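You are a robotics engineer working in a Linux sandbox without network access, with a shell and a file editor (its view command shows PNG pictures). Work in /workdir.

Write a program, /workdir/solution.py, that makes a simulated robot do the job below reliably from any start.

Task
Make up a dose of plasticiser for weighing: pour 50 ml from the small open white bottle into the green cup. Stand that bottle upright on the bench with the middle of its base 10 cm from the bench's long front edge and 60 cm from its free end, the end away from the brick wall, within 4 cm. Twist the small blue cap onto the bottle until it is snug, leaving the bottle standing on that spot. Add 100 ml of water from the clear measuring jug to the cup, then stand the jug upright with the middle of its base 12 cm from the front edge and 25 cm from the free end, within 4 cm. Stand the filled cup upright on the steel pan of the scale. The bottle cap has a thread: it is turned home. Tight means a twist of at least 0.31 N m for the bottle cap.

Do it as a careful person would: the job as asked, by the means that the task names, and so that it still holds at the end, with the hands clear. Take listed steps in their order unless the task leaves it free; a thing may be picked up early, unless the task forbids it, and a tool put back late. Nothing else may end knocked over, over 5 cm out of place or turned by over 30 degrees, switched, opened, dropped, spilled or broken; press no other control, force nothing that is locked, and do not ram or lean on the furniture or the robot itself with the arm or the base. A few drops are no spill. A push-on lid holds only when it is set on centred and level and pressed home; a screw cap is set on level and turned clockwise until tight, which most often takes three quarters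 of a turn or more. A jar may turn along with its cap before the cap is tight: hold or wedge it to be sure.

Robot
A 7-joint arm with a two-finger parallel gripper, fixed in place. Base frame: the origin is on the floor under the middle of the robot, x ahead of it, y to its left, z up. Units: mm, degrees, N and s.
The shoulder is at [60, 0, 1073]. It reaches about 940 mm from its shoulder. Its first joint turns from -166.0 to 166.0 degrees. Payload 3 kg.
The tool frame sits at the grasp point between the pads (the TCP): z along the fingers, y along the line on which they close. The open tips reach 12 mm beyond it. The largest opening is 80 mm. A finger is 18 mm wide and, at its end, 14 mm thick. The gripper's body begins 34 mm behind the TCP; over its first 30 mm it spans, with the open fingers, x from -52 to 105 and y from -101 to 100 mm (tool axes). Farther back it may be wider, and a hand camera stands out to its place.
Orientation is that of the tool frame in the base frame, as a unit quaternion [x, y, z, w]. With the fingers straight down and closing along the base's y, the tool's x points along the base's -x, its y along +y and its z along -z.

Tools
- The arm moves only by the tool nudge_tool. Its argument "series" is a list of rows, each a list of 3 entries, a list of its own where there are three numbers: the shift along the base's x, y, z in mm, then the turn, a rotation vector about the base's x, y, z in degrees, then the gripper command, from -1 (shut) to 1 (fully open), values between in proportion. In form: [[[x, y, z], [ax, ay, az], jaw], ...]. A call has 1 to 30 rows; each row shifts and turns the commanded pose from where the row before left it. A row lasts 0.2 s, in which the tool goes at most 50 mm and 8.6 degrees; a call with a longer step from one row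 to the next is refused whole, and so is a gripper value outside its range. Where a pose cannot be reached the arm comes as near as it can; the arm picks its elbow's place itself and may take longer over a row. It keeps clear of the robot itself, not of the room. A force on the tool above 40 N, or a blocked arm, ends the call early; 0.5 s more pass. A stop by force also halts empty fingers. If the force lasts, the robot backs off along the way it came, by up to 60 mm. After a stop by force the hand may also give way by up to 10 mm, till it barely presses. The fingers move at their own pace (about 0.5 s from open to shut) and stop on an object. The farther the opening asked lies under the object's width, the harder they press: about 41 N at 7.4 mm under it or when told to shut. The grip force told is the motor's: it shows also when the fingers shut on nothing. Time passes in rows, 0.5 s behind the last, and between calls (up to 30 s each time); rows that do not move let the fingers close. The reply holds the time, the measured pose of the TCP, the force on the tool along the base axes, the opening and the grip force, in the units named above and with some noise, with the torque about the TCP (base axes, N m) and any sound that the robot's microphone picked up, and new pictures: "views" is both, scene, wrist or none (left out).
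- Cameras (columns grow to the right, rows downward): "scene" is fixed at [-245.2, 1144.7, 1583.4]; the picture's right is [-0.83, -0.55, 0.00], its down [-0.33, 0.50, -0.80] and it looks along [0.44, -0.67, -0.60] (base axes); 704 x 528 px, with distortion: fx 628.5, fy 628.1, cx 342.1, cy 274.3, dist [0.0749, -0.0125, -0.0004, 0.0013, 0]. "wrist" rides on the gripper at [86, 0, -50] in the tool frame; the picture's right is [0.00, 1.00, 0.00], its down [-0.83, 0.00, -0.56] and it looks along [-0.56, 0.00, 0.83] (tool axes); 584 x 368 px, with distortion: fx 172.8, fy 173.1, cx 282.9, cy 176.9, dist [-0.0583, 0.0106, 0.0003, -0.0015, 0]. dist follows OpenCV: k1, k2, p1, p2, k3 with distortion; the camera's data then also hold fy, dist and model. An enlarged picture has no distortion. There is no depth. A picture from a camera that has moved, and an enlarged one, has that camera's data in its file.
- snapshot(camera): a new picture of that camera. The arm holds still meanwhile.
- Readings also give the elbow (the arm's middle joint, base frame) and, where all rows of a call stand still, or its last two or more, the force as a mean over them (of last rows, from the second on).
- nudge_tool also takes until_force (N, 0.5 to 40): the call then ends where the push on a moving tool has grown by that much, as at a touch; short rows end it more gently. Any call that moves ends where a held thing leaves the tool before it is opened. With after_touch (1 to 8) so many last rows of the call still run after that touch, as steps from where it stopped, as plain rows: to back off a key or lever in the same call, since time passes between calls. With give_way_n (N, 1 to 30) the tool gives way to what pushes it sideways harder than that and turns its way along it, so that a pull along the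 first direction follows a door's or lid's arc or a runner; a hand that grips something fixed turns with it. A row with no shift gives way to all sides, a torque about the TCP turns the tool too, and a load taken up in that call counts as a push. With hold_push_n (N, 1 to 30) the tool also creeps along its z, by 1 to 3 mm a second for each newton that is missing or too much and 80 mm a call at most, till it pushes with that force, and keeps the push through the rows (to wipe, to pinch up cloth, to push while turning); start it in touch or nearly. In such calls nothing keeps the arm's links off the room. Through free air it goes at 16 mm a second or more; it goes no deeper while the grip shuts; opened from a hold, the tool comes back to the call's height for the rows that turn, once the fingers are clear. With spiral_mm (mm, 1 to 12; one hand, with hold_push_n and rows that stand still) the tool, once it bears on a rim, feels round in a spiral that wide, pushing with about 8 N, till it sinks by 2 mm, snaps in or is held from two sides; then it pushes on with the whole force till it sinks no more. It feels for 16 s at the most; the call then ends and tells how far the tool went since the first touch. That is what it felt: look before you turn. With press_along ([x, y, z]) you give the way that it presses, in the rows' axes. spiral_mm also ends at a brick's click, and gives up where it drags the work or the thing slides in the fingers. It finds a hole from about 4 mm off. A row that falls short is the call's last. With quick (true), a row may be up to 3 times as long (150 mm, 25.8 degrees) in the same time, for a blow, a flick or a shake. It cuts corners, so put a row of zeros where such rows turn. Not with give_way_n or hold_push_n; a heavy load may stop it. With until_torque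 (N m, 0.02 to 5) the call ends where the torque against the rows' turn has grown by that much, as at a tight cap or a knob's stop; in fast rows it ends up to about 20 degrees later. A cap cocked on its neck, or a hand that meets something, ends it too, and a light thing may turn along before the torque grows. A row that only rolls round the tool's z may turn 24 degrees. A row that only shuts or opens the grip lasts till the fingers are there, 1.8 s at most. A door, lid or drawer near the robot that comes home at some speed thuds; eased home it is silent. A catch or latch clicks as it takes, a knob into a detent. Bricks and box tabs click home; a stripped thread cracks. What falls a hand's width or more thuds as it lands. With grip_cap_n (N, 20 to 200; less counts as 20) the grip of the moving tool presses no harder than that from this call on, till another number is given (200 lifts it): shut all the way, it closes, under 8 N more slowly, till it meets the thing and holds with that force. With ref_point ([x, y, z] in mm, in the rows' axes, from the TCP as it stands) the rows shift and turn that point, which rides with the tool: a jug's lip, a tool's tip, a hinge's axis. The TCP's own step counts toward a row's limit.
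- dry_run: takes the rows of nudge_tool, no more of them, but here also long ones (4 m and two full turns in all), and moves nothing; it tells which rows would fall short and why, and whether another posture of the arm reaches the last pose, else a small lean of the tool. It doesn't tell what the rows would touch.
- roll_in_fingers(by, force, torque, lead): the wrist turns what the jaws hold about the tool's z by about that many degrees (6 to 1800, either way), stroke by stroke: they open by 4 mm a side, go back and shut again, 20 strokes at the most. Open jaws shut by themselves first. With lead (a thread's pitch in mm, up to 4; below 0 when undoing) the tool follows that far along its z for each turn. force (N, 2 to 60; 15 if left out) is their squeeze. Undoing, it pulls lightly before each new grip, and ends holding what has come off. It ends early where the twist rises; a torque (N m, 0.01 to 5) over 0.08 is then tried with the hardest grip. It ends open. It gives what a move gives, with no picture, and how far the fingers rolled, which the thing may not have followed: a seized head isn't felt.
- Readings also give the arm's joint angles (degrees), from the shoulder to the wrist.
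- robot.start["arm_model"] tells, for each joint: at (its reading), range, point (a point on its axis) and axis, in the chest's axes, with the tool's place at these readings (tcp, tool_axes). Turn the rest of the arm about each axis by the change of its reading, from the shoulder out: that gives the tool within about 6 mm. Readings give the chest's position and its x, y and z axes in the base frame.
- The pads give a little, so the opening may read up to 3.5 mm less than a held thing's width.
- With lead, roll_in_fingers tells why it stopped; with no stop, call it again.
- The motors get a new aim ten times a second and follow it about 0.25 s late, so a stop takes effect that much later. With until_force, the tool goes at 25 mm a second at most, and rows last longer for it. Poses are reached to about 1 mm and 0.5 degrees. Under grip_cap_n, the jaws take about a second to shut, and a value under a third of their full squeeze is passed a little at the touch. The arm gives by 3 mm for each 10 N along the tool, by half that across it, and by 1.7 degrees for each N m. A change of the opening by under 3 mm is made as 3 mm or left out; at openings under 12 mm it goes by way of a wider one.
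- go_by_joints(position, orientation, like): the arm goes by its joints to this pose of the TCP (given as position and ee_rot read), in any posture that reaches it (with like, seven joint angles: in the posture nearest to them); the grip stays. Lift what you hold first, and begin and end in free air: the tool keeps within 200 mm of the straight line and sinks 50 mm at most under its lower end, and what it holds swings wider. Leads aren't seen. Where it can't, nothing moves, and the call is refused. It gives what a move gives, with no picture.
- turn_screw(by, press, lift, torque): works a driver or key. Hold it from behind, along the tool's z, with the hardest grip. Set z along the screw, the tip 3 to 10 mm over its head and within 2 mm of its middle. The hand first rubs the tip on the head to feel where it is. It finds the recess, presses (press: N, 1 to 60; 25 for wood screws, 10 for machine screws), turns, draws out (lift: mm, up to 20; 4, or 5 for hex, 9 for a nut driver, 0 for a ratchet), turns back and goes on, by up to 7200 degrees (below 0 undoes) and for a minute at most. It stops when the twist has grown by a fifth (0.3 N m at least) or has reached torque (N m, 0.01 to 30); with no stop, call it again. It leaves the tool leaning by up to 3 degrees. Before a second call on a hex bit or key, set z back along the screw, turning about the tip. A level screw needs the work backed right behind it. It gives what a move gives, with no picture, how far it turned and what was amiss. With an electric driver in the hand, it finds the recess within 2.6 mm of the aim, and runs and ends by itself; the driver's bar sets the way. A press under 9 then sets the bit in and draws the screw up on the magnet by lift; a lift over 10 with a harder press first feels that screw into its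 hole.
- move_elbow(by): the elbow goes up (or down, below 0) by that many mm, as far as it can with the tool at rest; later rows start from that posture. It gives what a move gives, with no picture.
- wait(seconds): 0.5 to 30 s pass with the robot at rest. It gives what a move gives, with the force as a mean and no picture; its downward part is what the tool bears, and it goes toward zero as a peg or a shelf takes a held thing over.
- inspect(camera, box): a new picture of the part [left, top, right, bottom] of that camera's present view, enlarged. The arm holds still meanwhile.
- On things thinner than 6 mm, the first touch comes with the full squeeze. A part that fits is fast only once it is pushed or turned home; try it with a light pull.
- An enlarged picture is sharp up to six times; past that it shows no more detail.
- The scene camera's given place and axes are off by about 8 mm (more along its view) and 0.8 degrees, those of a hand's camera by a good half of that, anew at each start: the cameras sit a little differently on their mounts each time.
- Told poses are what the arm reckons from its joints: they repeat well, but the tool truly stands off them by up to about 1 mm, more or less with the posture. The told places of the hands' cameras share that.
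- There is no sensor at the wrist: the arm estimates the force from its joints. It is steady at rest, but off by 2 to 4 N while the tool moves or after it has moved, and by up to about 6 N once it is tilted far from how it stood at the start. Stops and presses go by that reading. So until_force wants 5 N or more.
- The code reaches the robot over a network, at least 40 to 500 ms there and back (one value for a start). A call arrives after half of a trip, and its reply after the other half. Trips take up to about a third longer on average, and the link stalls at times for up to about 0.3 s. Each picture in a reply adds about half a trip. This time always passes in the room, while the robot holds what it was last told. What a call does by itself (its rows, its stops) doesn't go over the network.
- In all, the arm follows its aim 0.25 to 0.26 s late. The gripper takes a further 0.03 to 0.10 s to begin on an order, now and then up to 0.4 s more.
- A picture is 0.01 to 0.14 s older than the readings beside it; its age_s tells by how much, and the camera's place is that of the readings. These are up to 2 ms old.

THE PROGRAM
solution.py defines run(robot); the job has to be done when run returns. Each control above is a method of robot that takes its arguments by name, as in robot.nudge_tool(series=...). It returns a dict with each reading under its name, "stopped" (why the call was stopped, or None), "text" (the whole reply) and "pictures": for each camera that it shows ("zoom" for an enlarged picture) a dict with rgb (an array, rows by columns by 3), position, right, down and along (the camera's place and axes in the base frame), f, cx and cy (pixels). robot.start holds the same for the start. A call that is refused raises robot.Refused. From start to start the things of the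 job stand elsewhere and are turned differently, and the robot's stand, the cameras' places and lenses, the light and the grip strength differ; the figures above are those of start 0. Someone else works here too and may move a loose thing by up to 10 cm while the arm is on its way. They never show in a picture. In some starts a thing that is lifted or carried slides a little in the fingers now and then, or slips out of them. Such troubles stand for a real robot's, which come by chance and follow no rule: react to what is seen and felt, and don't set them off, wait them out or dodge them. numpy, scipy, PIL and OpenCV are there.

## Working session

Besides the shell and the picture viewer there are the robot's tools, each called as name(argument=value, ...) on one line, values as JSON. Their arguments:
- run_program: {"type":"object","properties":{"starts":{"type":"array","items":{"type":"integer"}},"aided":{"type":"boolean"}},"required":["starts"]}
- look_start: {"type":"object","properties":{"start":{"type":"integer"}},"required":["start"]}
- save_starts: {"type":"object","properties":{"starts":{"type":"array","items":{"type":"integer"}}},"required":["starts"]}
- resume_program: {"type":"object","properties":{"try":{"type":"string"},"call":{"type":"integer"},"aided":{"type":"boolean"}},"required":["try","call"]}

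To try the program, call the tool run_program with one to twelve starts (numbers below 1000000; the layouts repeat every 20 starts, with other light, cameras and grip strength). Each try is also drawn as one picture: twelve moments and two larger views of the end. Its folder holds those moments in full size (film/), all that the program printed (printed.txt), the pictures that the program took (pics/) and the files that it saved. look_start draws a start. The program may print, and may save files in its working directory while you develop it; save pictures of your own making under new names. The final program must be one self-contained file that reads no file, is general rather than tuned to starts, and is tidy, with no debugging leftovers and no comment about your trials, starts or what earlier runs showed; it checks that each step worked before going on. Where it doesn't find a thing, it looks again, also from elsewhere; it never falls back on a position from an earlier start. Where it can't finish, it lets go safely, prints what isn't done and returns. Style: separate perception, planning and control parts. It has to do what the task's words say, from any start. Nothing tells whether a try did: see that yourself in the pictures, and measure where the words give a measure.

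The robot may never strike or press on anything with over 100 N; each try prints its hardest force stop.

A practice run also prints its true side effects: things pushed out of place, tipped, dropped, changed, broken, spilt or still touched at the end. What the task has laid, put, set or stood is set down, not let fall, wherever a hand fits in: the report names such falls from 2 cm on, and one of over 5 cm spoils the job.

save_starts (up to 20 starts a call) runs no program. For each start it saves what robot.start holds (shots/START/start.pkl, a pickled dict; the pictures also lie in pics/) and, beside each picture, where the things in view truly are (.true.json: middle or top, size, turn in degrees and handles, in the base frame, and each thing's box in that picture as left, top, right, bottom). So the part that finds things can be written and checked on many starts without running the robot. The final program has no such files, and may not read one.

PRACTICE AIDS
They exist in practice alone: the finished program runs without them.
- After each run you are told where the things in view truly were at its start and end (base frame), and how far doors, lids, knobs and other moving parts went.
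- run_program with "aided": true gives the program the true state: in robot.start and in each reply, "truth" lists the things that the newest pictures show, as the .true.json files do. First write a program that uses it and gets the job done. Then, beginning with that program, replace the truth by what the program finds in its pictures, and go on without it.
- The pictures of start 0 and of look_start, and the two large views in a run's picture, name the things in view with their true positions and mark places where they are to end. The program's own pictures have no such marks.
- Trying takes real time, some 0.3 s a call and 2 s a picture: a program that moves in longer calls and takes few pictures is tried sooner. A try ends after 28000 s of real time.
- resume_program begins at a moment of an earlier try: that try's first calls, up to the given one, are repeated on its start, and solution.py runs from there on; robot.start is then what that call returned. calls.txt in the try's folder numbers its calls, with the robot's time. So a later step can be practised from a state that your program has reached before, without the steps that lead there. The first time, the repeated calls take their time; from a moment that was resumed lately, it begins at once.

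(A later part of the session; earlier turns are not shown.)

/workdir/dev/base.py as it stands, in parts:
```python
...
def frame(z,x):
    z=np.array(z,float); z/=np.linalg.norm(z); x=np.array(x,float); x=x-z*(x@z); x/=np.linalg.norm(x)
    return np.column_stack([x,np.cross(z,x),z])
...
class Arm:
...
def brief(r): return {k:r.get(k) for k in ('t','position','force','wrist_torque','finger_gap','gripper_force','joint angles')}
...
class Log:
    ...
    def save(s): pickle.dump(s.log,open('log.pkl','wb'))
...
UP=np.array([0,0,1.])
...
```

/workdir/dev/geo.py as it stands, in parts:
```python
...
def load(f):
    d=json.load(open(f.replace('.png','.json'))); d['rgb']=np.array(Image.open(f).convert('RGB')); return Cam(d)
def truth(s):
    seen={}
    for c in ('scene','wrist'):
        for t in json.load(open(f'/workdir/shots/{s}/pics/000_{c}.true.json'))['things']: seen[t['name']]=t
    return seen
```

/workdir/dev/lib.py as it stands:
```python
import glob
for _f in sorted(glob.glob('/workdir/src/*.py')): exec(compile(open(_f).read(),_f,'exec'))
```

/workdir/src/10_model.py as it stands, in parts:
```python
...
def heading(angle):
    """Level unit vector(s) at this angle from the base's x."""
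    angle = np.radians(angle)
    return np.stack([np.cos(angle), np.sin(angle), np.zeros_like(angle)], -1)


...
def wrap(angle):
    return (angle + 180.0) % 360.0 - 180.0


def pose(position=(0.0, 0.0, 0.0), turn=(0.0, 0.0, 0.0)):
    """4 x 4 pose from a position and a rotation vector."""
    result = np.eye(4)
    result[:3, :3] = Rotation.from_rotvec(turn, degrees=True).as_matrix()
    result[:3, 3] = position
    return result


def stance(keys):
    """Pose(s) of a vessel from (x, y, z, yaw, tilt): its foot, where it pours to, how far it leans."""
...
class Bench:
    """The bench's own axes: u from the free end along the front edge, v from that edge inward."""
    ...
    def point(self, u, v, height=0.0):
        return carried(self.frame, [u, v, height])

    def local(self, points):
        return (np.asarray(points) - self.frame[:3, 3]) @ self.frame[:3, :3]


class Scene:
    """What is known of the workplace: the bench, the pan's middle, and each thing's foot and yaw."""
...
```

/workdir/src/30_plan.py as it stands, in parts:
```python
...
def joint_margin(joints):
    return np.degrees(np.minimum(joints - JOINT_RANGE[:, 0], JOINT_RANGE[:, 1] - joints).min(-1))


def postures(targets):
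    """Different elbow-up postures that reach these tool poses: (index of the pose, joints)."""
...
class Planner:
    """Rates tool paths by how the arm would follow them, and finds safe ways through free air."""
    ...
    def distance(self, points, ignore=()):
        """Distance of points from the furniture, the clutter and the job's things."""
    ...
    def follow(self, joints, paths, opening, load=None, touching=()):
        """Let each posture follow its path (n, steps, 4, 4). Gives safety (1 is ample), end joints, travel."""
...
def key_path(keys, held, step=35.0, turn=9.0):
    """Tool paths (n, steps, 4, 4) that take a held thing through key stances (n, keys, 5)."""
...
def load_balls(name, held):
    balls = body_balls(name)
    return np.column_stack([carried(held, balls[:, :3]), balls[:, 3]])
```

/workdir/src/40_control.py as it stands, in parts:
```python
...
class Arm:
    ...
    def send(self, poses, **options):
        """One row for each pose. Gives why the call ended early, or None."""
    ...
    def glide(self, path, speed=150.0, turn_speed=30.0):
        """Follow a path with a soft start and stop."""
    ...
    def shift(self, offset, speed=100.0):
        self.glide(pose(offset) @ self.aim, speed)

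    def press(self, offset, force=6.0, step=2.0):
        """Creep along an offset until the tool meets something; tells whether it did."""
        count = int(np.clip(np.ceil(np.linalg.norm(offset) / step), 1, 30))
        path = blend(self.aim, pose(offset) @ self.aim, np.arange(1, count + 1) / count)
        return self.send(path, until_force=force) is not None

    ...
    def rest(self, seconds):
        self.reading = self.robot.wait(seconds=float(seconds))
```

View /tmp/m.png

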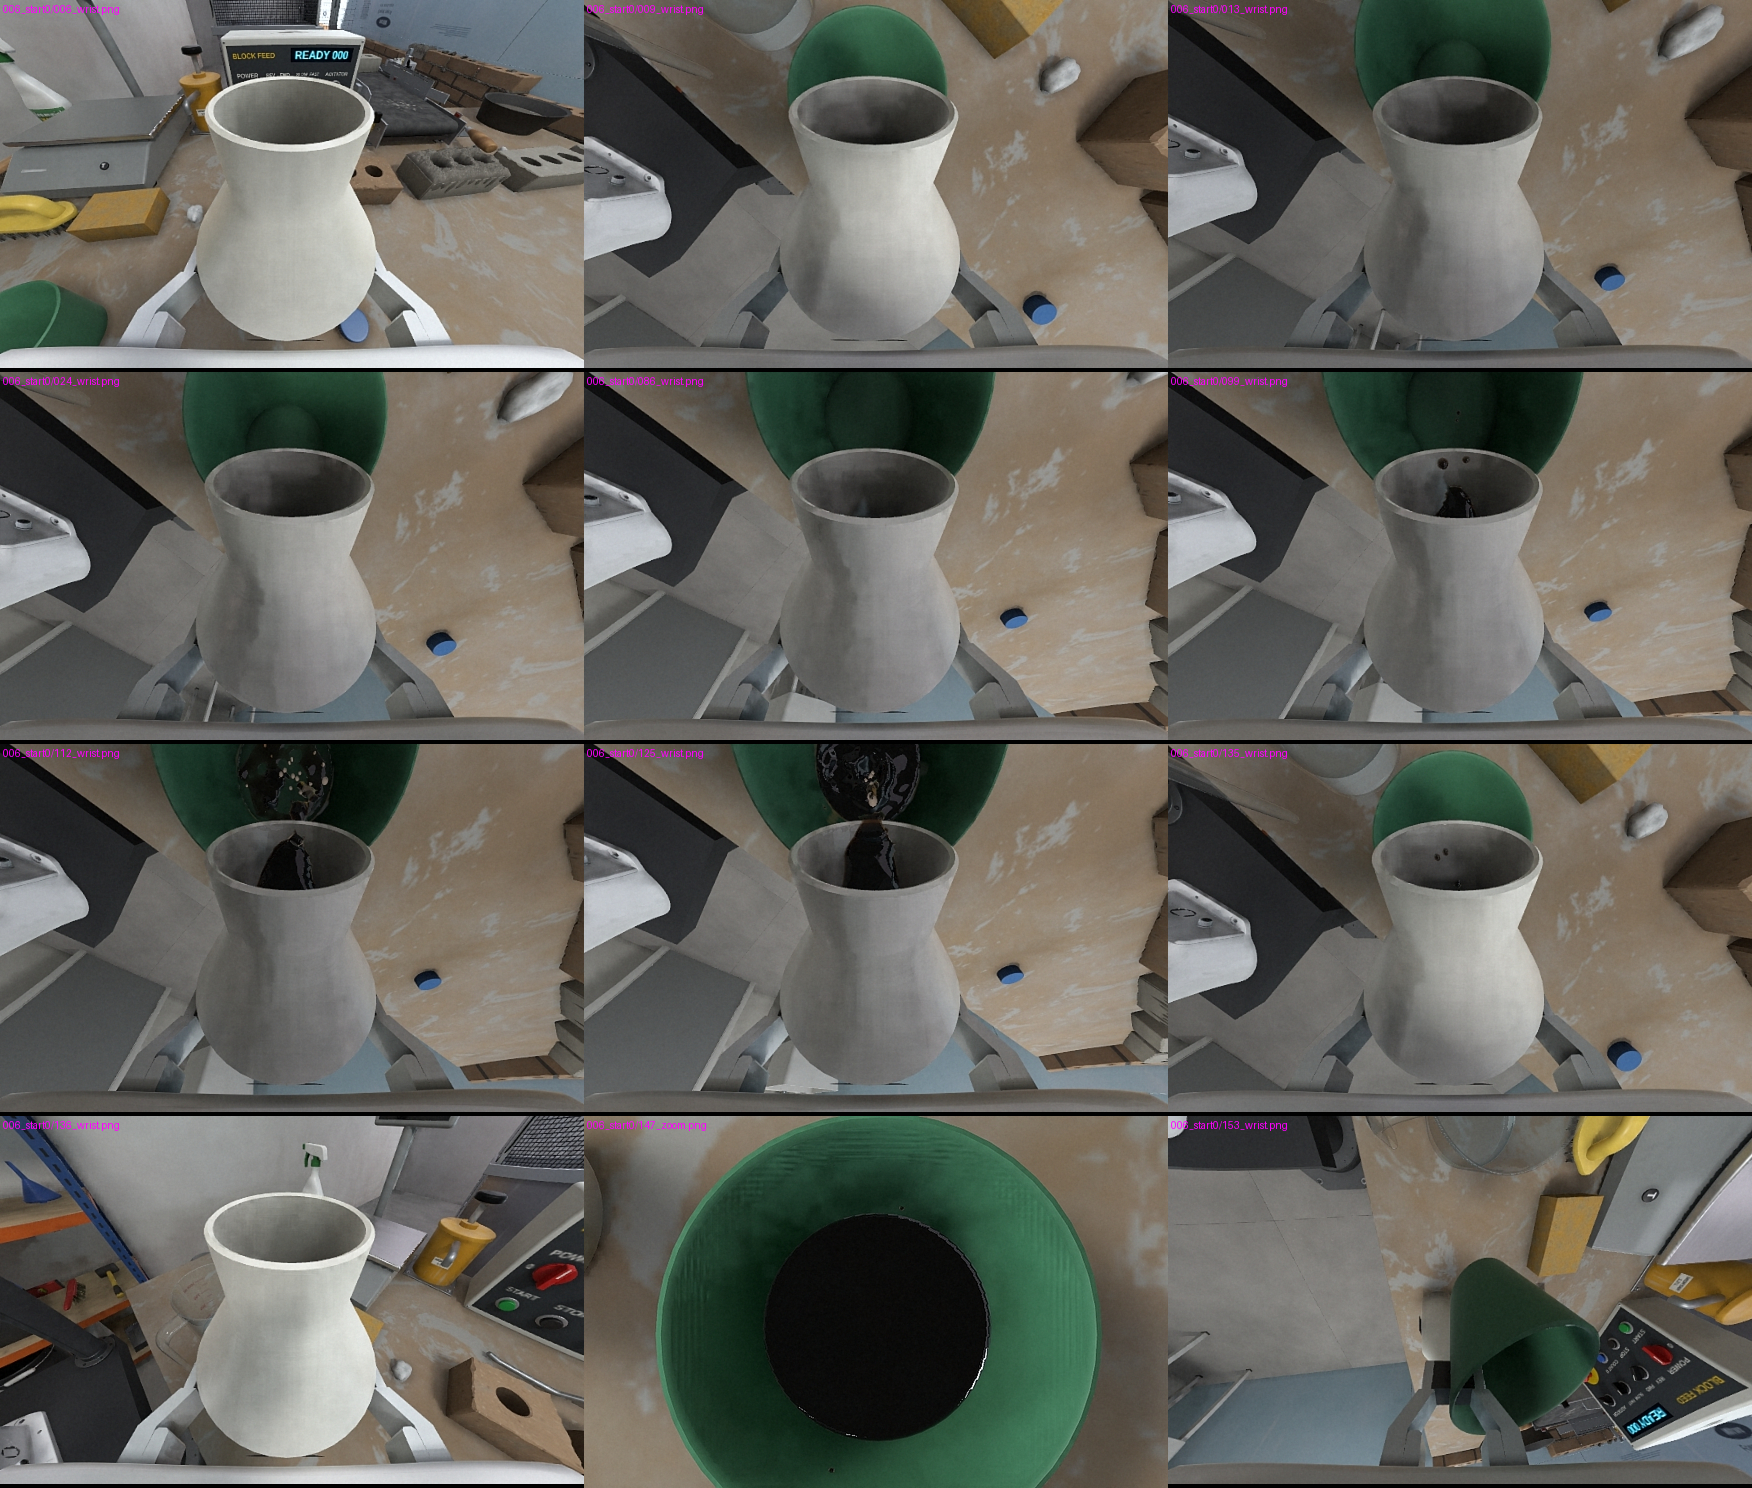

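```bash
cd /workdir; python3 - <<'E'
import sys; sys.path.insert(0,'dev')
from geo import *
for s in range(20):
    t=truth(s)
    print(s,[ (n[:9]) for n in t if n in('mixing cup','measuring jug','plasticiser bottle','bottle cap','front of the bench')])
t=truth(0)
for n,v in t.items(): print(n,{k:x for k,x in v.items() if k!='name'})
E
```

```text
0 ['plasticis', 'mixing cu', 'front of ', 'measuring']
1 ['plasticis', 'mixing cu', 'front of ', 'measuring']
2 ['plasticis', 'mixing cu', 'front of ', 'measuring']
3 ['plasticis', 'mixing cu', 'front of ', 'measuring']
4 ['plasticis', 'mixing cu', 'front of ', 'measuring']
5 ['plasticis', 'mixing cu', 'front of ', 'measuring']
6 ['plasticis', 'mixing cu', 'front of ', 'measuring']
7 ['plasticis', 'mixing cu', 'front of ', 'measuring']
8 ['plasticis', 'mixing cu', 'front of ', 'measuring']
9 ['plasticis', 'mixing cu', 'front of ', 'measuring', 'bottle ca']
10 ['plasticis', 'mixing cu', 'front of ', 'measuring']
11 ['plasticis', 'mixing cu', 'front of ', 'measuring']
12 ['plasticis', 'mixing cu', 'front of ', 'measuring']
13 ['plasticis', 'mixing cu', 'front of ', 'measuring']
14 ['plasticis', 'mixing cu', 'front of ', 'measuring']
15 ['plasticis', 'mixing cu', 'front of ', 'measuring']
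16 ['plasticis', 'mixing cu', 'front of ', 'measuring']
17 ['plasticis', 'mixing cu', 'front of ', 'measuring']
18 ['plasticis', 'mixing cu', 'front of ', 'measuring']
19 ['plasticis', 'mixing cu', 'front of ', 'measuring']
plasticiser bottle {'centre': [561.0, 460.0, 932.0], 'size': [70.0, 70.0, 165.0], 'yaw': -5.0, 'tilt': 0, 'foot_top_z': [850.0, 1015.0], 'box': [343, 154, 390, 212]}
mixing cup {'centre': [280.0, 440.0, 893.0], 'size': [104.0, 101.0, 85.0], 'yaw': 0.0, 'tilt': 0, 'foot_top_z': [850.0, 935.0], 'box': [353, -10, 437, 76]}
front of the bench {'top': [700.0, 440.0, 850.0], 'size': [1680.0, 220.0], 'yaw': 0.0}
measuring jug {'centre': [128.0, 434.0, 922.0], 'size': [173.0, 120.0, 145.0], 'yaw': -76.0, 'tilt': 0, 'foot_top_z': [850.0, 995.0], 'handles': [[148.0, 356.0, 930.0]]}
bench scale pan {'top': [140.0, 880.0, 955.0], 'size': [296.0, 220.0], 'yaw': 0.0}
```

```bash
cd /workdir; cat > src/35_manoeuvre.py <<'E'


# ---- handling the vessels that are poured from

LIP = {"bottle": 16.0, "jug": JUG_SPOUT}
POUR_TILTS = {"bottle": (44.0, 96.0), "jug": (34.0, 86.0)}      # where the camera looks straight down; the most
CARRY_HEIGHT = 115.0
YAW_STEP = 15.0


def grasp_pose(position, fingers, camera):
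    """The tool's pose from where its fingers point and to which side its camera lies."""
    result = pose(position)
    z = np.asarray(fingers, float) / np.linalg.norm(fingers)
    x = np.asarray(camera, float) - z * (z @ camera)
    x /= np.linalg.norm(x)
    result[:3, :3] = np.column_stack([x, np.cross(z, x), z])
    return result


class Grip:
    """A way to hold a thing: the tool's pose and its way in, both in the thing's frame."""

    def __init__(self, name, tool, way_in, opening, gap, sides=()):
        self.name = name
        self.held = np.linalg.inv(tool)
        self.way_in = np.array(way_in, float)       # offsets from the grasp, the farthest first
        self.opening = opening                      # on the way in
        self.gap = gap                              # least and most opening that means a hold
        self.sides = sides                          # to which sides the camera sees past the thing

    def entry(self, keys, step=30.0):
        """Tool paths from the hover to the grasp for things at these stances."""
        corners = np.vstack([self.way_in, np.zeros(3)])
        offsets = [corners[:1]] + [np.linspace(a, b, int(np.linalg.norm(b - a) / step) + 2)[1:]
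                                   for a, b in zip(corners, corners[1:])]
        shifts = np.array([pose(offset) for offset in np.vstack(offsets)])
        return stance(keys)[..., None, :, :] @ shifts @ np.linalg.inv(self.held)


def bottle_grip():
    """Round the body, from the side; the bottle pours away from the hand."""
    return Grip("bottle", grasp_pose([-7.0, 0.0, 80.0], [1.0, 0.0, -0.2126], UP),
                [[-70, 0, 120], [-70, 0, 0]], 80.0, (62.0, 74.0), (-1, 1))


def rim_grip(name, angle, side, depth=12.0):
    """A pinch of the wall from above, at this angle round the rim."""
    (low, _), (high, height) = OUTLINE[name]
    lean = (high - low) / height
    outward = heading(angle)
    tool = grasp_pose((high - 1.0 - lean * depth) * outward + (height - depth) * UP,
                      -UP - lean * outward, side * heading(angle + 90.0))
    return Grip(name, tool, [[0, 0, 110], 30.0 * (UP + lean * outward)], 30.0, (0.6, 7.0), (side,))


def pour_key(name, cup, yaw, tilt):
    """The stance that holds the lip as low over the cup as the vessel's side allows."""
    height = HEIGHT[name]
    heights = np.linspace(0.0, height, 60)
    radii = np.interp(heights, OUTLINE[name][:, 1], OUTLINE[name][:, 0])
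    radii = np.maximum(radii, LIP[name] - 0.6 * (height - heights))
    c, s = np.cos(np.radians(tilt)), np.sin(np.radians(tilt))
    ahead, above = radii * c + heights * s, heights * c - radii * s
    back = 12.0 + ahead[-1]
    outside = np.maximum(back - ahead - OUTLINE["cup"][-1, 0], 0.0)
    room = 13.0
    needed = HEIGHT["cup"] + np.sqrt(np.maximum(room ** 2 - outside ** 2, 0.0)) - above
    lift = max(needed[outside < room].max(), 30.0 - above.min())
    return np.r_[cup - back * heading(yaw) + lift * UP, yaw, tilt]


def gauge_key(grip, cup, yaw, side):
    """The stance from which the camera looks past the held vessel into the cup."""
    key = np.array([0.0, 0.0, 0.0, yaw, POUR_TILTS[grip.name][0]])
    camera = (stance(key) @ np.linalg.inv(grip.held) @ WRIST_CAMERA)[:3, 3]
    aside = {"bottle": 160.0, "jug": 110.0}[grip.name]
    key[:3] = cup + (HEIGHT["cup"] + 245.0) * UP - side * aside * heading(yaw + 90.0) - camera
    return key


def upright_key(foot, yaw, lift=0.0):
    return np.r_[foot + lift * UP, yaw, 0.0]


class Pouring:
    """Searches for the headings with which a vessel is picked up, poured and put down."""

    def __init__(self, planner, grip, goal):
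        self.planner, self.grip, self.goal = planner, grip, goal
        self.cup = planner.scene.foot["cup"]
        self.low, self.high = POUR_TILTS[grip.name]

    def to_cup(self, key, yaw):
        ready = pour_key(self.grip.name, self.cup, yaw, self.low)
        return [key, np.r_[ready[:2], key[2], yaw, 0.0], np.r_[ready[:2], max(key[2], ready[2]), yaw, self.low], ready]

    def tilting(self, yaw, start, end):
        tilts = np.linspace(start, end, int(abs(end - start) / 6.0) + 2)
        return [pour_key(self.grip.name, self.cup, yaw, tilt) for tilt in tilts]

    def to_gauge(self, yaw, side):
        ready, gauge = pour_key(self.grip.name, self.cup, yaw, self.low), gauge_key(self.grip, self.cup, yaw, side)
        return [ready, np.r_[ready[:2], gauge[2:]], gauge]

    def to_goal(self, key, yaw):
        lift = max(key[2] - BENCH_Z, CARRY_HEIGHT)
        return [key, np.r_[key[:2], BENCH_Z + lift, key[3], 0.0], upright_key(self.goal, yaw, lift),
                upright_key(self.goal, yaw, 30.0)]

    def rate(self, joints, keys, touching=()):
        grip = self.grip
        return self.planner.follow(joints, key_path(keys, grip.held), np.mean(grip.gap),
                                   load_balls(grip.name, grip.held), (grip.name,) + touching)

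    def placings(self, joints, keys):
        """For each posture and stance the best way to put the vessel down: (merit, yaw)."""
        turns = np.arange(-150.0, 151.0, YAW_STEP * 2)
        index = np.repeat(np.arange(len(keys)), len(turns))
        yaws = keys[index, 3] + np.tile(turns, len(keys))
        safety, joints, travel = self.rate(joints[index], [self.to_goal(keys[i], y) for i, y in zip(index, yaws)])
        stands = np.array([upright_key(self.goal, yaw) for yaw in yaws])
        leave = self.planner.follow(joints, self.grip.entry(stands)[:, ::-1], self.grip.opening,
                                    touching=(self.grip.name,))[0]
        if self.grip.name == "jug":
            handles = self.goal - JUG_HANDLE[1] * heading(yaws) + 40.0 * UP
            leave = np.minimum(leave, self.planner.distance(handles, ("jug", "bench")) / 60.0)
        merit = merit_of(np.minimum(safety, leave), travel).reshape(len(keys), -1)
        best = merit.argmax(1)
        return merit.max(1), yaws.reshape(merit.shape)[np.arange(len(keys)), best]

    def pourings(self, joints, keys, keep=12):
        """The best of all ways on from these postures and stances: (merit, which of them, yaw, side)."""
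        turns = np.arange(-180.0, 181.0, YAW_STEP)
        index = np.repeat(np.arange(len(keys)), len(turns))
        yaws = keys[index, 3] + np.tile(turns, len(keys))
        safety, joints, travel = self.rate(joints[index], [self.to_cup(keys[i], y)[:3] for i, y in zip(index, yaws)])
        paths = [self.to_cup(keys[i], y)[2:3] + self.tilting(y, self.low, self.high) for i, y in zip(index, yaws)]
        joints[safety < 0.0] = joints[np.argmax(safety)]
        tilt_safety, _, tilt_travel = self.rate(joints, paths, ("cup",))
        safety, travel = np.minimum(safety, tilt_safety), travel + tilt_travel
        best = (-np.inf, 0, 0.0, 1)
        good = np.argsort(-merit_of(safety, travel))[:keep]
        for side in self.grip.sides:
            paths = [[paths[i][0]] + self.to_gauge(yaws[i], side)[1:] for i in good]
            side_safety, ends, _ = self.rate(joints[good], paths, ("cup",))
            merit = np.minimum(merit_of(np.minimum(safety[good], side_safety), travel[good]),
                               self.placings(ends, np.array([path[-1] for path in paths]))[0] + 0.1)
            pick = good[np.argmax(merit)]
            best = max(best, (merit.max(), index[pick], yaws[pick], side))
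            paths = {i: path for i, path in zip(good, paths)}
        return best

    def pickings(self, yaws, keep=10):
        """The best way to pick the vessel up with one of these yaws: (merit, yaw, posture at the hover)."""
        foot = self.planner.scene.foot[self.grip.name]
        index, hover, safety, joints = entries(self.planner, self.grip, [upright_key(foot, yaw) for yaw in yaws])
        if not len(index):
            return -np.inf, 0.0, None
        keys = np.array([[upright_key(foot, yaws[i], lift) for lift in (0.0, CARRY_HEIGHT)] for i in index])
        lift_safety, joints, _ = self.planner.follow(joints, key_path(keys, self.grip.held), self.grip.opening,
                                                     touching=(self.grip.name,))
        safety = np.minimum(safety, lift_safety)
        good = np.argsort(-safety - joint_margin(joints) / 1000.0)[:keep]
        good = good[safety[good] >= min(safety[good[0]], 1.0) - 0.25]
        merit, which, _, _ = self.pourings(joints[good], keys[good, 1])
        pick = good[which]
        return min(merit, safety[pick]), yaws[index[pick]], hover[pick]


def merit_of(safety, travel):
    return safety - travel / 3000.0


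def entries(planner, grip, keys, touching=()):
    """Ways into a grip at these stances: (index of the stance, hover posture, safety, posture in the grip)."""
    paths = grip.entry(np.array(keys))
    index, hover = postures(paths[:, 0])
    if not len(index):
        return index, hover, np.zeros(0), hover
    safety, joints, _ = planner.follow(hover, paths[index], grip.opening, touching=(grip.name,) + touching)
    return index, hover, safety, joints
E
cat > dev/world.py <<'E'
import sys; sys.path.insert(0,'/workdir/dev')
from lib import *
import json
def true_things(s):
    seen={}
    for c in ('scene','wrist'):
        for t in json.load(open(f'/workdir/shots/{s%20}/pics/000_{c}.true.json'))['things']: seen[t['name']]=t
    return seen
def scene_from(t,scene=None):
    scene=scene or Scene()
    if 'front of the bench' in t and scene.bench is None:
        f=t['front of the bench']; yaw=f['yaw']
        top=np.array(f['top'],float)
        for y in (yaw,yaw+180):
            b=Bench(top-900*heading(y)-130*heading(y+90),y)
            if b.local([0,0,0])[1]<0: scene.bench=b
    if 'bench scale pan' in t: scene.pan=np.array(t['bench scale pan']['top'],float)
    for n,k in (('plasticiser bottle','bottle'),('mixing cup','cup'),('measuring jug','jug'),('bottle cap','cap')):
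        if n in t:
            p=np.array(t[n]['centre'],float); p[2]=t[n]['foot_top_z'][0]
            if k=='jug': p-=15.5*heading(t[n]['yaw']); scene.yaw[k]=wrap(t[n]['yaw']+180)
            scene.foot[k]=p
    return scene
def true_scene(s):
    sc=scene_from(true_things(s))
    if sc.pan is None: sc.pan=sc.bench.point(340,570,105)
    sc.foot.setdefault('cap',sc.bench.point(850,120))
    return sc
E
cat > /tmp/t.py <<'E'
import sys; sys.path.insert(0,'/workdir/dev')
from world import *
import time
np.set_printoptions(precision=0,suppress=True)
for s in range(20):
    sc=true_scene(s); pl=Planner(sc); t=time.time()
    P=Pouring(pl,bottle_grip(),sc.bench.point(*BOTTLE_SPOT))
    m,y,j=P.pickings(sc.bench.yaw+np.arange(-180,180,15.))
    out=f'{s} bottle {m:.2f} yaw {y-sc.bench.yaw:.0f} {np.degrees(j)} {time.time()-t:.1f}s |'
    sc.foot['bottle']=sc.bench.point(*BOTTLE_SPOT); del sc.foot['cap']
    for a,side in ((90,1),(-90,-1),(135,1),(-135,-1)):
        P=Pouring(pl,rim_grip('jug',a,side),sc.bench.point(*JUG_SPOT))
        m,y,j=P.pickings([sc.yaw['jug']]); out+=f' {a}:{m:.2f}'
    print(out,f'{time.time()-t:.1f}s')
E
python3 /tmp/t.py
```

```text
0 bottle 0.96 yaw 120 [-18.  43.  49.  93.  49.  74.  62.] 1.4s | 90:0.95 -90:0.37 135:0.50 -135:0.96 3.9s
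1 bottle 0.96 yaw 105 [-33.  37.  57. 107.  56.  62.  58.] 1.5s | 90:0.84 -90:0.97 135:0.92 -135:0.96 4.4s
2 bottle 0.74 yaw 135 [ 37.  51. -40.  72.  87. 127.  51.] 1.4s | 90:0.93 -90:0.94 135:0.74 -135:0.96 4.0s
3 bottle 0.96 yaw 120 [18. 39. -2. 81. 74. 96. 57.] 1.3s | 90:0.92 -90:0.27 135:-0.49 -135:0.96 3.9s
4 bottle 0.97 yaw 120 [-117.   40.   40.   91.   47.   91.   58.] 1.5s | 90:-0.30 -90:0.10 135:0.04 -135:0.56 3.7s
5 bottle 0.96 yaw 120 [-15.  36.  41.  98.  56.  79.  58.] 1.7s | 90:0.96 -90:0.50 135:0.44 -135:0.96 3.9s
6 bottle 0.95 yaw 165 [ 16.  54.   1.  54.  48. 136.  47.] 1.1s | 90:0.19 -90:0.22 135:0.25 -135:0.96 3.5s
7 bottle 0.96 yaw 120 [ 8. 45. 12. 74. 66. 92. 61.] 1.4s | 90:0.92 -90:0.22 135:-0.57 -135:0.96 3.2s
8 bottle 0.96 yaw 135 [-11.  47.  40.  81.  43.  94.  62.] 1.1s | 90:0.82 -90:0.22 135:-0.57 -135:0.96 3.5s
9 bottle 0.96 yaw 135 [  0.  34.  17.  91.  55. 103.  51.] 1.2s | 90:0.63 -90:0.27 135:0.32 -135:0.96 3.5s
10 bottle 0.96 yaw 120 [-7. 33. 16. 93. 60. 97. 53.] 1.3s | 90:0.95 -90:0.38 135:-0.27 -135:-0.23 3.8s
11 bottle 0.87 yaw 150 [-39.  45.   3.  70.  48. 127.  46.] 1.3s | 90:0.75 -90:-0.16 135:-0.03 -135:-0.52 3.6s
12 bottle 0.96 yaw 105 [-34.  37.  57. 108.  56.  62.  58.] 1.3s | 90:0.97 -90:0.48 135:0.72 -135:0.89 3.4s
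13 bottle 0.96 yaw 135 [ 12.  50.  10.  65.  61. 106.  61.] 1.2s | 90:0.95 -90:0.61 135:0.18 -135:0.96 3.8s
14 bottle 0.97 yaw 135 [-9. 48. 39. 79. 43. 94. 63.] 1.3s | 90:0.96 -90:0.85 135:0.65 -135:0.96 3.9s
15 bottle 0.12 yaw 165 [-12.  11.  -0. 122.  51. 109.  35.] 1.5s | 90:-0.45 -90:0.18 135:0.32 -135:0.44 3.7s
16 bottle 0.96 yaw 135 [ -0.  39.  18.  84.  54. 104.  54.] 1.4s | 90:0.95 -90:0.41 135:0.39 -135:0.96 3.8s
17 bottle 0.96 yaw 135 [ 13.  43.   9.  76.  62. 102.  57.] 1.4s | 90:0.95 -90:0.44 135:-0.39 -135:0.97 4.1s
18 bottle 0.96 yaw 135 [  1.  41.  20.  82.  54. 102.  56.] 1.5s | 90:-0.37 -90:0.12 135:0.36 -135:0.94 3.8s
19 bottle 0.96 yaw 105 [ -6.  23.  12. 107.  71.  86.  50.] 1.4s | 90:-0.48 -90:0.17 135:0.12 -135:0.82 3.6s
```

```bash
cd /workdir; cat > solution.py <<'E'
import sys
sys.path.insert(0,'/workdir/dev')
from world import *
from base import Log, brief
np.set_printoptions(precision=1,suppress=True)
def run(robot):
    robot=Log(robot)
    try: go(robot)
    finally: robot.save()
def which(robot):
    p=np.array(robot.start['position'])
    import pickle
    for s in range(20):
        if np.abs(np.array(pickle.load(open(f'/workdir/shots/{s}/start.pkl','rb'))['position'])-p).max()<1: return s
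def T(r,n): return [(t['centre'],t['tilt'],t['yaw']) for t in r.get('truth',[]) if t['name']==n]
def go(robot):
    s=which(robot); sc=true_scene(s); pl=Planner(sc); a=Arm(robot)
    def swing(j):
        w=pl.way(a.joints,j,80); print('way',w is not None and len(w)); a.swing(w); print('swung',np.degrees(j),a.reading['joint angles'],a.reading['t'])
    def say(x): print(x,brief(a.reading),a.reading['stopped'])
    # cap
    g=Grip('cap',grasp_pose([0,0,13.5],-UP,heading(0.)),[[0,0,230]],56.,(33,41))
    yaws=np.arange(0,360,15.)
    i,h,sf,j=entries(pl,g,[upright_key(sc.foot['cap'],y) for y in yaws],('bench',))
    k=np.argmax(np.minimum(sf,.8)-np.abs(np.degrees(j[:,6])+150)/500-np.abs(j[:,2])/10); print(sf[k],np.degrees(j[k]))
    swing(h[k]); r=robot.snapshot(camera='wrist'); scene_from({t['name']:t for t in r['truth']},sc); print(sc.foot['cap'])
    a.grip(56.); a.glide(g.entry(upright_key(sc.foot['cap'],yaws[i[k]]))); a.grip(0.,views='wrist'); say('cap gripped')
    a.shift(215*UP); 
    top=sc.foot['bottle']+165*UP
    a.glide(pose(top+(13.5+12)*UP+[1.5,1,0]-a.aim[:3,3])@a.aim); r=robot.snapshot(camera='wrist')
    a.press(-22*UP,6.,1.5); say('touch'); print(a.reading['text'])
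    a.send(np.stack([a.aim]*3),hold_push_n=12,spiral_mm=5,views='wrist'); say('spiral'); print(a.reading['text']); print(T(a.reading,'bottle cap'),T(a.reading,'plasticiser bottle'))
    def twist(n,step,**k):
        p=a.aim[:3,3]
        return a.send(np.stack([pose(p)@pose(turn=[0,0,-step*m])@pose(-p)@a.aim for m in range(1,n+1)]),views='wrist',**k)
    for n in range(12):
        room=116-a.reading['joint angles'][6]
        if room<40:
            a.grip(52.); a.shift(3*UP); twist(12,-22); a.shift(-3*UP); a.grip(0.); say('regrip')
        c=twist(8,5,hold_push_n=25,until_torque=0.4); say('twist'); print(T(a.reading,'bottle cap'),T(a.reading,'plasticiser bottle'),a.reading.get('sounds'))
        if c: print(a.reading['text']); break
    a.rest(0.5); print(a.reading['text'])
    a.grip(56.); a.shift(80*UP); robot.snapshot(camera='wrist'); del sc.foot['cap']
    # jug
    g=rim_grip('jug',90,1) if s in (0,10) else rim_grip('jug',-135,-1)
    P=Pouring(pl,g,sc.bench.point(*JUG_SPOT)); m,y,j=P.pickings([sc.yaw['jug']]); print('jug merit',m)
    swing(j); a.grip(g.opening,views='wrist'); key=upright_key(sc.foot['jug'],y); a.glide(g.entry(key),80); robot.snapshot(camera='wrist'); a.grip(0.); say('jug gripped')
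    key2=upright_key(sc.foot['jug'],y,CARRY_HEIGHT); a.glide(key_path([[key,key2]],g.held)[0],80); r=robot.snapshot(camera='wrist'); print(key2,T(r,'measuring jug'))
    m,_,yaw,side=P.pourings(a.joints[None],key2[None]); print(m,yaw,side)
    def go_(keys,speed=120,ts=25): a.glide(key_path([keys],g.held,15,4)[0],speed,ts)
    go_(P.to_cup(key2,yaw)); r=robot.snapshot(camera='wrist'); print(T(r,'measuring jug')); say('ready')
    def mf(): a.rest(.5); return a.reading['mean force'][2]
    def gauge(th):
        go_(P.tilting(yaw,th,P.low)+P.to_gauge(yaw,side)[1:]); robot.snapshot(camera='wrist'); a.rest(3); robot.snapshot(camera='wrist'); say('gauge')
    th=P.low; lost=0; step=8; flows=0
    while th<80:
        nx=th+(4 if th<50 else 2); go_(P.tilting(yaw,th,nx),60,8); th=nx
        f=[mf() for _ in range(2)]
        r=robot.snapshot(camera='wrist')
        if f[1]-f[0]>0.025 or flows:
            f+=[mf() for _ in range(3)]; flows+=1; robot.snapshot(camera='scene')
        print(th,f,T(r,'measuring jug'),a.reading['t'])
        if flows==2:
            gauge(th); go_(P.to_gauge(yaw,side)[::-1]+P.tilting(yaw,P.low,th-6)); go_(P.tilting(yaw,th-6,th),60,8)
        if flows==5: break
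    gauge(th)
    key=P.to_gauge(yaw,side)[-1]; m,y=P.placings(a.joints[None],key[None]); print('place',m,y)
    go_(P.to_goal(key,y[0])); a.shift(-18*UP,40); a.press(-20*UP); say('down'); a.grip(g.opening)
    sc.foot['jug']=P.goal; sc.yaw['jug']=y[0]
    a.glide(g.entry(upright_key(P.goal,y[0]))[::-1],80); r=robot.snapshot(camera='wrist'); print(P.goal,T(r,'measuring jug'))
E
```

```text
(no output)
```

run_program(starts=[0,5], aided=true)

```text
start 0: the program crashed; ended at 78 s after 33 calls; force stops 1, the hardest at 40 N; side effects: admix bottle tipped; admix bottle/cap tipped; spilled 130 ml or g; something was spilt; picture: runs/008_start0/film.png
truly, at the start (base frame, mm): plasticiser bottle middle [561.0, 460.0, 932.0], turned -5.0 degrees; mixing cup middle [280.0, 440.0, 893.0], turned 0.0 degrees; front of the bench top [700.0, 440.0, 850.0], turned 0.0 degrees; measuring jug middle [128.0, 434.0, 922.0], turned -76.0 degrees; bench scale pan top [140.0, 880.0, 955.0], turned 0.0 degrees
truly, at the end (base frame, mm): plasticiser bottle middle [644.0, 515.0, 885.0], turned -148.0 degrees; mixing cup middle [280.0, 440.0, 893.0], turned 0.0 degrees; front of the bench top [700.0, 440.0, 850.0], turned 0.0 degrees; measuring jug middle [128.0, 434.0, 922.0], turned -76.0 degrees; bench scale pan top [140.0, 880.0, 955.0], turned 0.0 degrees; bottle cap middle [533.0, 425.0, 858.0], turned 173.0 degrees; half brick middle [520.0, 655.0, 878.0], turned 8.0 degrees; mortar dropping middle [400.0, 620.0, 861.0], turned 100.0 degrees; face brick middle [710.0, 665.0, 878.0], turned -4.0 degrees; masonry sponge middle [270.0, 620.0, 873.0]; jointing iron middle [643.0, 775.0, 864.0], turned 178.0 degrees; power isolator middle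 [510.0, 888.0, 990.0], turned to 0.0 degrees (shut -90.0, open 0.0); emergency stop middle [730.0, 877.0, 905.0], slid to 0.0 (shut 0.0, open 8.0); bench scale tare button middle [200.0, 716.0, 914.0], slid to -0.0 (shut 0.0, open 2.0); mortared block middle [965.0, 665.0, 887.0], turned 2.0 degrees
truly, parts that move: power isolator turns from -90 (shut) to 0 (open) degrees: 0 at the start, 0 to 0 on the way, 0 at the end; belt direction switch turns from -40 (shut) to 40 (open) degrees: 40 at the start, 40 to 40 on the way, 40 at the end; stop button slides from 0 (shut) to 5 (open) mm: -0 at the start, -0 to -0 on the way, -0 at the end; start button slides from 0 (shut) to 5 (open) mm: -0 at the start, -0 to -0 on the way, -0 at the end; belt speed dial turns from -60 (shut) to 60 (open) degrees: 0 at the start, 0 to 0 on the way, 0 at the end; count reset button slides from 0 (shut) to 5 (open) mm: -0 at the start, -0 to -0 on the way, -0 at the end; bench scale tare button slides from 0 (shut) to 2 (open) mm: -0 at the start, -0 to -0 on the way, -0 at the end; emergency stop slides from 0 (shut) to 8 (open) mm: 0 at the start, 0 to 0 on the way, 0 at the end
ripper_force': 31.9, 'joint angles': [30.9, 39.4, 13.7, 94.1, -11.9, 47.7, 30.4]} None
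[([533.0, 425.0, 858.0], 180, 173.0)] [([635.0, 509.0, 885.0], 90, -149.0)] None
twist {'t': 73.3, 'position': [566.9, 464.2, 862.8], 'force': [-2.0, -0.3, 3.3], 'wrist_torque': [-0.08, -0.11, -0.05], 'finger_gap': 0.0, 'gripper_force': 31.3, 'joint angles': [33.5, 39.0, 10.4, 94.1, -8.9, 47.8, 45.4]} stopped in row 4: the torque grew by the amount asked; the commanded pose is now the measured one
[([533.0, 425.0, 858.0], 180, 173.0)] [([644.0, 515.0, 885.0], 90, -148.0)] None
t: 73.3
position: [566.9, 464.2, 862.8]
ee_rot: [-0.02, 1.0, 0.0, 0.0]
force: [-2.0, -0.3, 3.3]
wrist_torque: [-0.08, -0.11, -0.05]
finger_gap: 0.0
gripper_force: 31.3
joint angles: [33.5, 39.0, 10.4, 94.1, -8.9, 47.8, 45.4]
elbow: [270.1, 157.0, 1266.8]
joints allow a turn about the tool's z of: [100.0, -280.0]
chest position: [-0.0, 0.1, 1073.0]
chest axes: [[1.0, 0.0001, 0.0001], [-0.0001, 1.0, 0.0001], [-0.0001, -0.0001, 1.0]]
stopped in row 4: the torque grew by the amount asked; the commanded pose is now the measured one
t: 74.4
position: [566.9, 464.2, 862.8]
ee_rot: [-0.019, 1.0, 0.0, 0.001]
force: [-2.2, -0.6, 3.8]
mean force: [-2.29, -0.64, 3.8]
wrist_torque: [-0.1, -0.1, -0.04]
finger_gap: 0.0
gripper_force: 31.4
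joint angles: [33.6, 39.0, 10.4, 94.1, -9.0, 47.6, 45.5]
elbow: [270.1, 156.9, 1268.0]
chest position: [-0.1, -0.0, 1073.0]
chest axes: [[1.0, 0.0, 0.0001], [0.0, 1.0, 0.0001], [-0.0001, -0.0001, 1.0]]
jug merit 0.9604196943119103
way False
Traceback (most recent call last):
  File "solution.py", line 8, in run
    try: go(robot)
         ~~^^^^^^^
  File "solution.py", line 47, in go
    swing(j); a.grip(g.opening,views='wrist'); key=upright_key(sc.foot['jug'],y); a.glide(g.entry(key),80); robot.snapshot(camera='wrist'); a.grip(0.); say('jug gripped')
    ~~~~~^^^
  File "solution.py", line 19, in swing
    w=pl.way(a.joints,j,80); print('way',w is not None and len(w)); a.swing(w); print('swung',np.degrees(j),a.reading['joint angles'],a.reading['t'])
                                                                    ~~~~~~~^^^
  File "/workdir/src/40_control.py", line 75, in swing
    for end in way:
               ^^^
TypeError: 'NoneType' object is not iterable

start 5: the program ran to its end; ended at 171 s after 106 calls; force stops 0; side effects: none; picture: runs/008_start5/film.png
truly, at the start (base frame, mm): plasticiser bottle middle [547.0, 440.0, 932.0], turned 10.0 degrees; mixing cup middle [280.0, 426.0, 893.0], turned 0.0 degrees; front of the bench top [700.0, 440.0, 850.0], turned 0.0 degrees; measuring jug middle [144.0, 438.0, 922.0], turned -96.0 degrees; bench scale pan top [140.0, 866.0, 955.0], turned 0.0 degrees
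truly, at the end (base frame, mm): plasticiser bottle middle [549.0, 441.0, 932.0], turned 128.0 degrees; mixing cup middle [280.0, 426.0, 893.0], turned 0.0 degrees; front of the bench top [700.0, 440.0, 850.0], turned 0.0 degrees; measuring jug middle [59.0, 417.0, 922.0], turned -67.0 degrees; bench scale pan top [140.0, 866.0, 955.0], turned 0.0 degrees; scrubbing brush middle [97.0, 606.0, 892.0], turned 2.0 degrees; masonry sponge middle [270.0, 606.0, 873.0]; bench scale tare button middle [200.0, 702.0, 914.0], slid to -0.0 (shut 0.0, open 2.0); mortar dropping middle [400.0, 606.0, 861.0], turned 100.0 degrees
truly, parts that move: bench scale tare button slides from 0 (shut) to 2 (open) mm: -0 at the start, -0 to -0 on the way, -0 at the end; power isolator turns from -90 (shut) to 0 (open) degrees: 0 at the start, 0 to 0 on the way, 0 at the end
orce: [-0.2, -1.6, 24.4]
mean force: [-0.18, -1.65, 24.43]
wrist_torque: [-0.33, 0.03, 0.04]
finger_gap: 37.4
gripper_force: 27.9
joint angles: [27.2, 23.6, 16.9, 97.8, -7.7, 59.6, 52.7]
elbow: [226.0, 111.8, 1331.1]
chest position: [-0.4, -0.2, 1072.9]
chest axes: [[1.0, 0.0, 0.0004], [0.0, 1.0, 0.0004], [-0.0004, -0.0004, 1.0]]
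jug merit 0.9605163737169541
way 1
swung [ 82.2 -23.7  -9.3 140.2  -0.5  61.   34.9] [80.1, -23.8, -7.3, 140.4, 0.0, 60.8, 34.4] 71.7
jug gripped {'t': 77.3, 'position': [182.3, 408.7, 982.9], 'force': [0.5, 1.5, 0.4], 'wrist_torque': [-0.07, -0.01, 0.17], 'finger_gap': 4.5, 'gripper_force': 27.8, 'joint angles': [79.3, -14.4, -7.1, 149.3, 2.7, 43.1, 31.4]} None
[145.6 453.4 965.   84.    0. ] [([146.0, 438.0, 1038.0], 0, -97.0)]
0.9605225712022765 84.0 -1
[([268.0, 304.0, 978.0], 34, -97.0)]
ready {'t': 85.8, 'position': [309.8, 311.5, 1042.7], 'force': [-2.0, 0.7, -1.4], 'wrist_torque': [0.24, -0.25, 0.24], 'finger_gap': 4.5, 'gripper_force': 27.7, 'joint angles': [70.2, -5.8, -13.1, 127.4, -11.7, 88.0, 23.0]} None
38.0 [-2.53, -2.53] [([268.0, 303.0, 979.0], 38, -97.0)] 90.3
42.0 [-3.03, -3.01] [([268.0, 303.0, 981.0], 42, -97.0)] 94.7
46.0 [-2.4, -2.37, -2.38, -2.37, -2.34] [([269.0, 304.0, 983.0], 46, -97.0)] 103.4
50.0 [-2.39, -2.44, -2.45, -2.46, -2.45] [([269.0, 305.0, 986.0], 50, -98.0)] 111.9
gauge {'t': 120.0, 'position': [231.7, 455.6, 1103.3], 'force': [-0.1, -0.5, -1.9], 'wrist_torque': [0.34, -0.07, 0.05], 'finger_gap': 4.5, 'gripper_force': 28.2, 'joint angles': [73.6, 8.7, -2.7, 100.4, -3.6, 102.3, 33.2]} None
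52.0 [-2.29, -2.3, -2.32, -2.31, -2.33] [([269.0, 305.0, 988.0], 52, -98.0)] 133.3
54.0 [-2.28, -2.29, -2.27, -2.27, -2.28] [([269.0, 306.0, 989.0], 54, -98.0)] 141.2
56.0 [-3.57, -3.58, -3.56, -3.56, -3.58] [([269.0, 307.0, 992.0], 56, -98.0)] 149.1
gauge {'t': 157.6, 'position': [232.4, 455.9, 1103.0], 'force': [-0.9, -0.6, -3.1], 'wrist_torque': [0.33, -0.21, 0.16], 'finger_gap': 4.5, 'gripper_force': 27.9, 'joint angles': [75.1, 8.8, -4.3, 100.3, -3.4, 102.2, 32.9]} None
place [0.9] [114.]
down {'t': 166.8, 'position': [105.9, 409.7, 982.8], 'force': [-1.1, 0.6, -1.2], 'wrist_torque': [-0.2, -0.32, -0.1], 'finger_gap': 4.5, 'gripper_force': 28.1, 'joint angles': [87.1, -16.2, -4.8, 150.7, 4.1, 45.1, 10.7]} stopped in row 9: the force on the tool changed by as much as was asked; the commanded pose now lies on the row's line, as far along as the tool got
[ 50. 430. 850.] [([59.0, 417.0, 922.0], 0, -67.0)]
```

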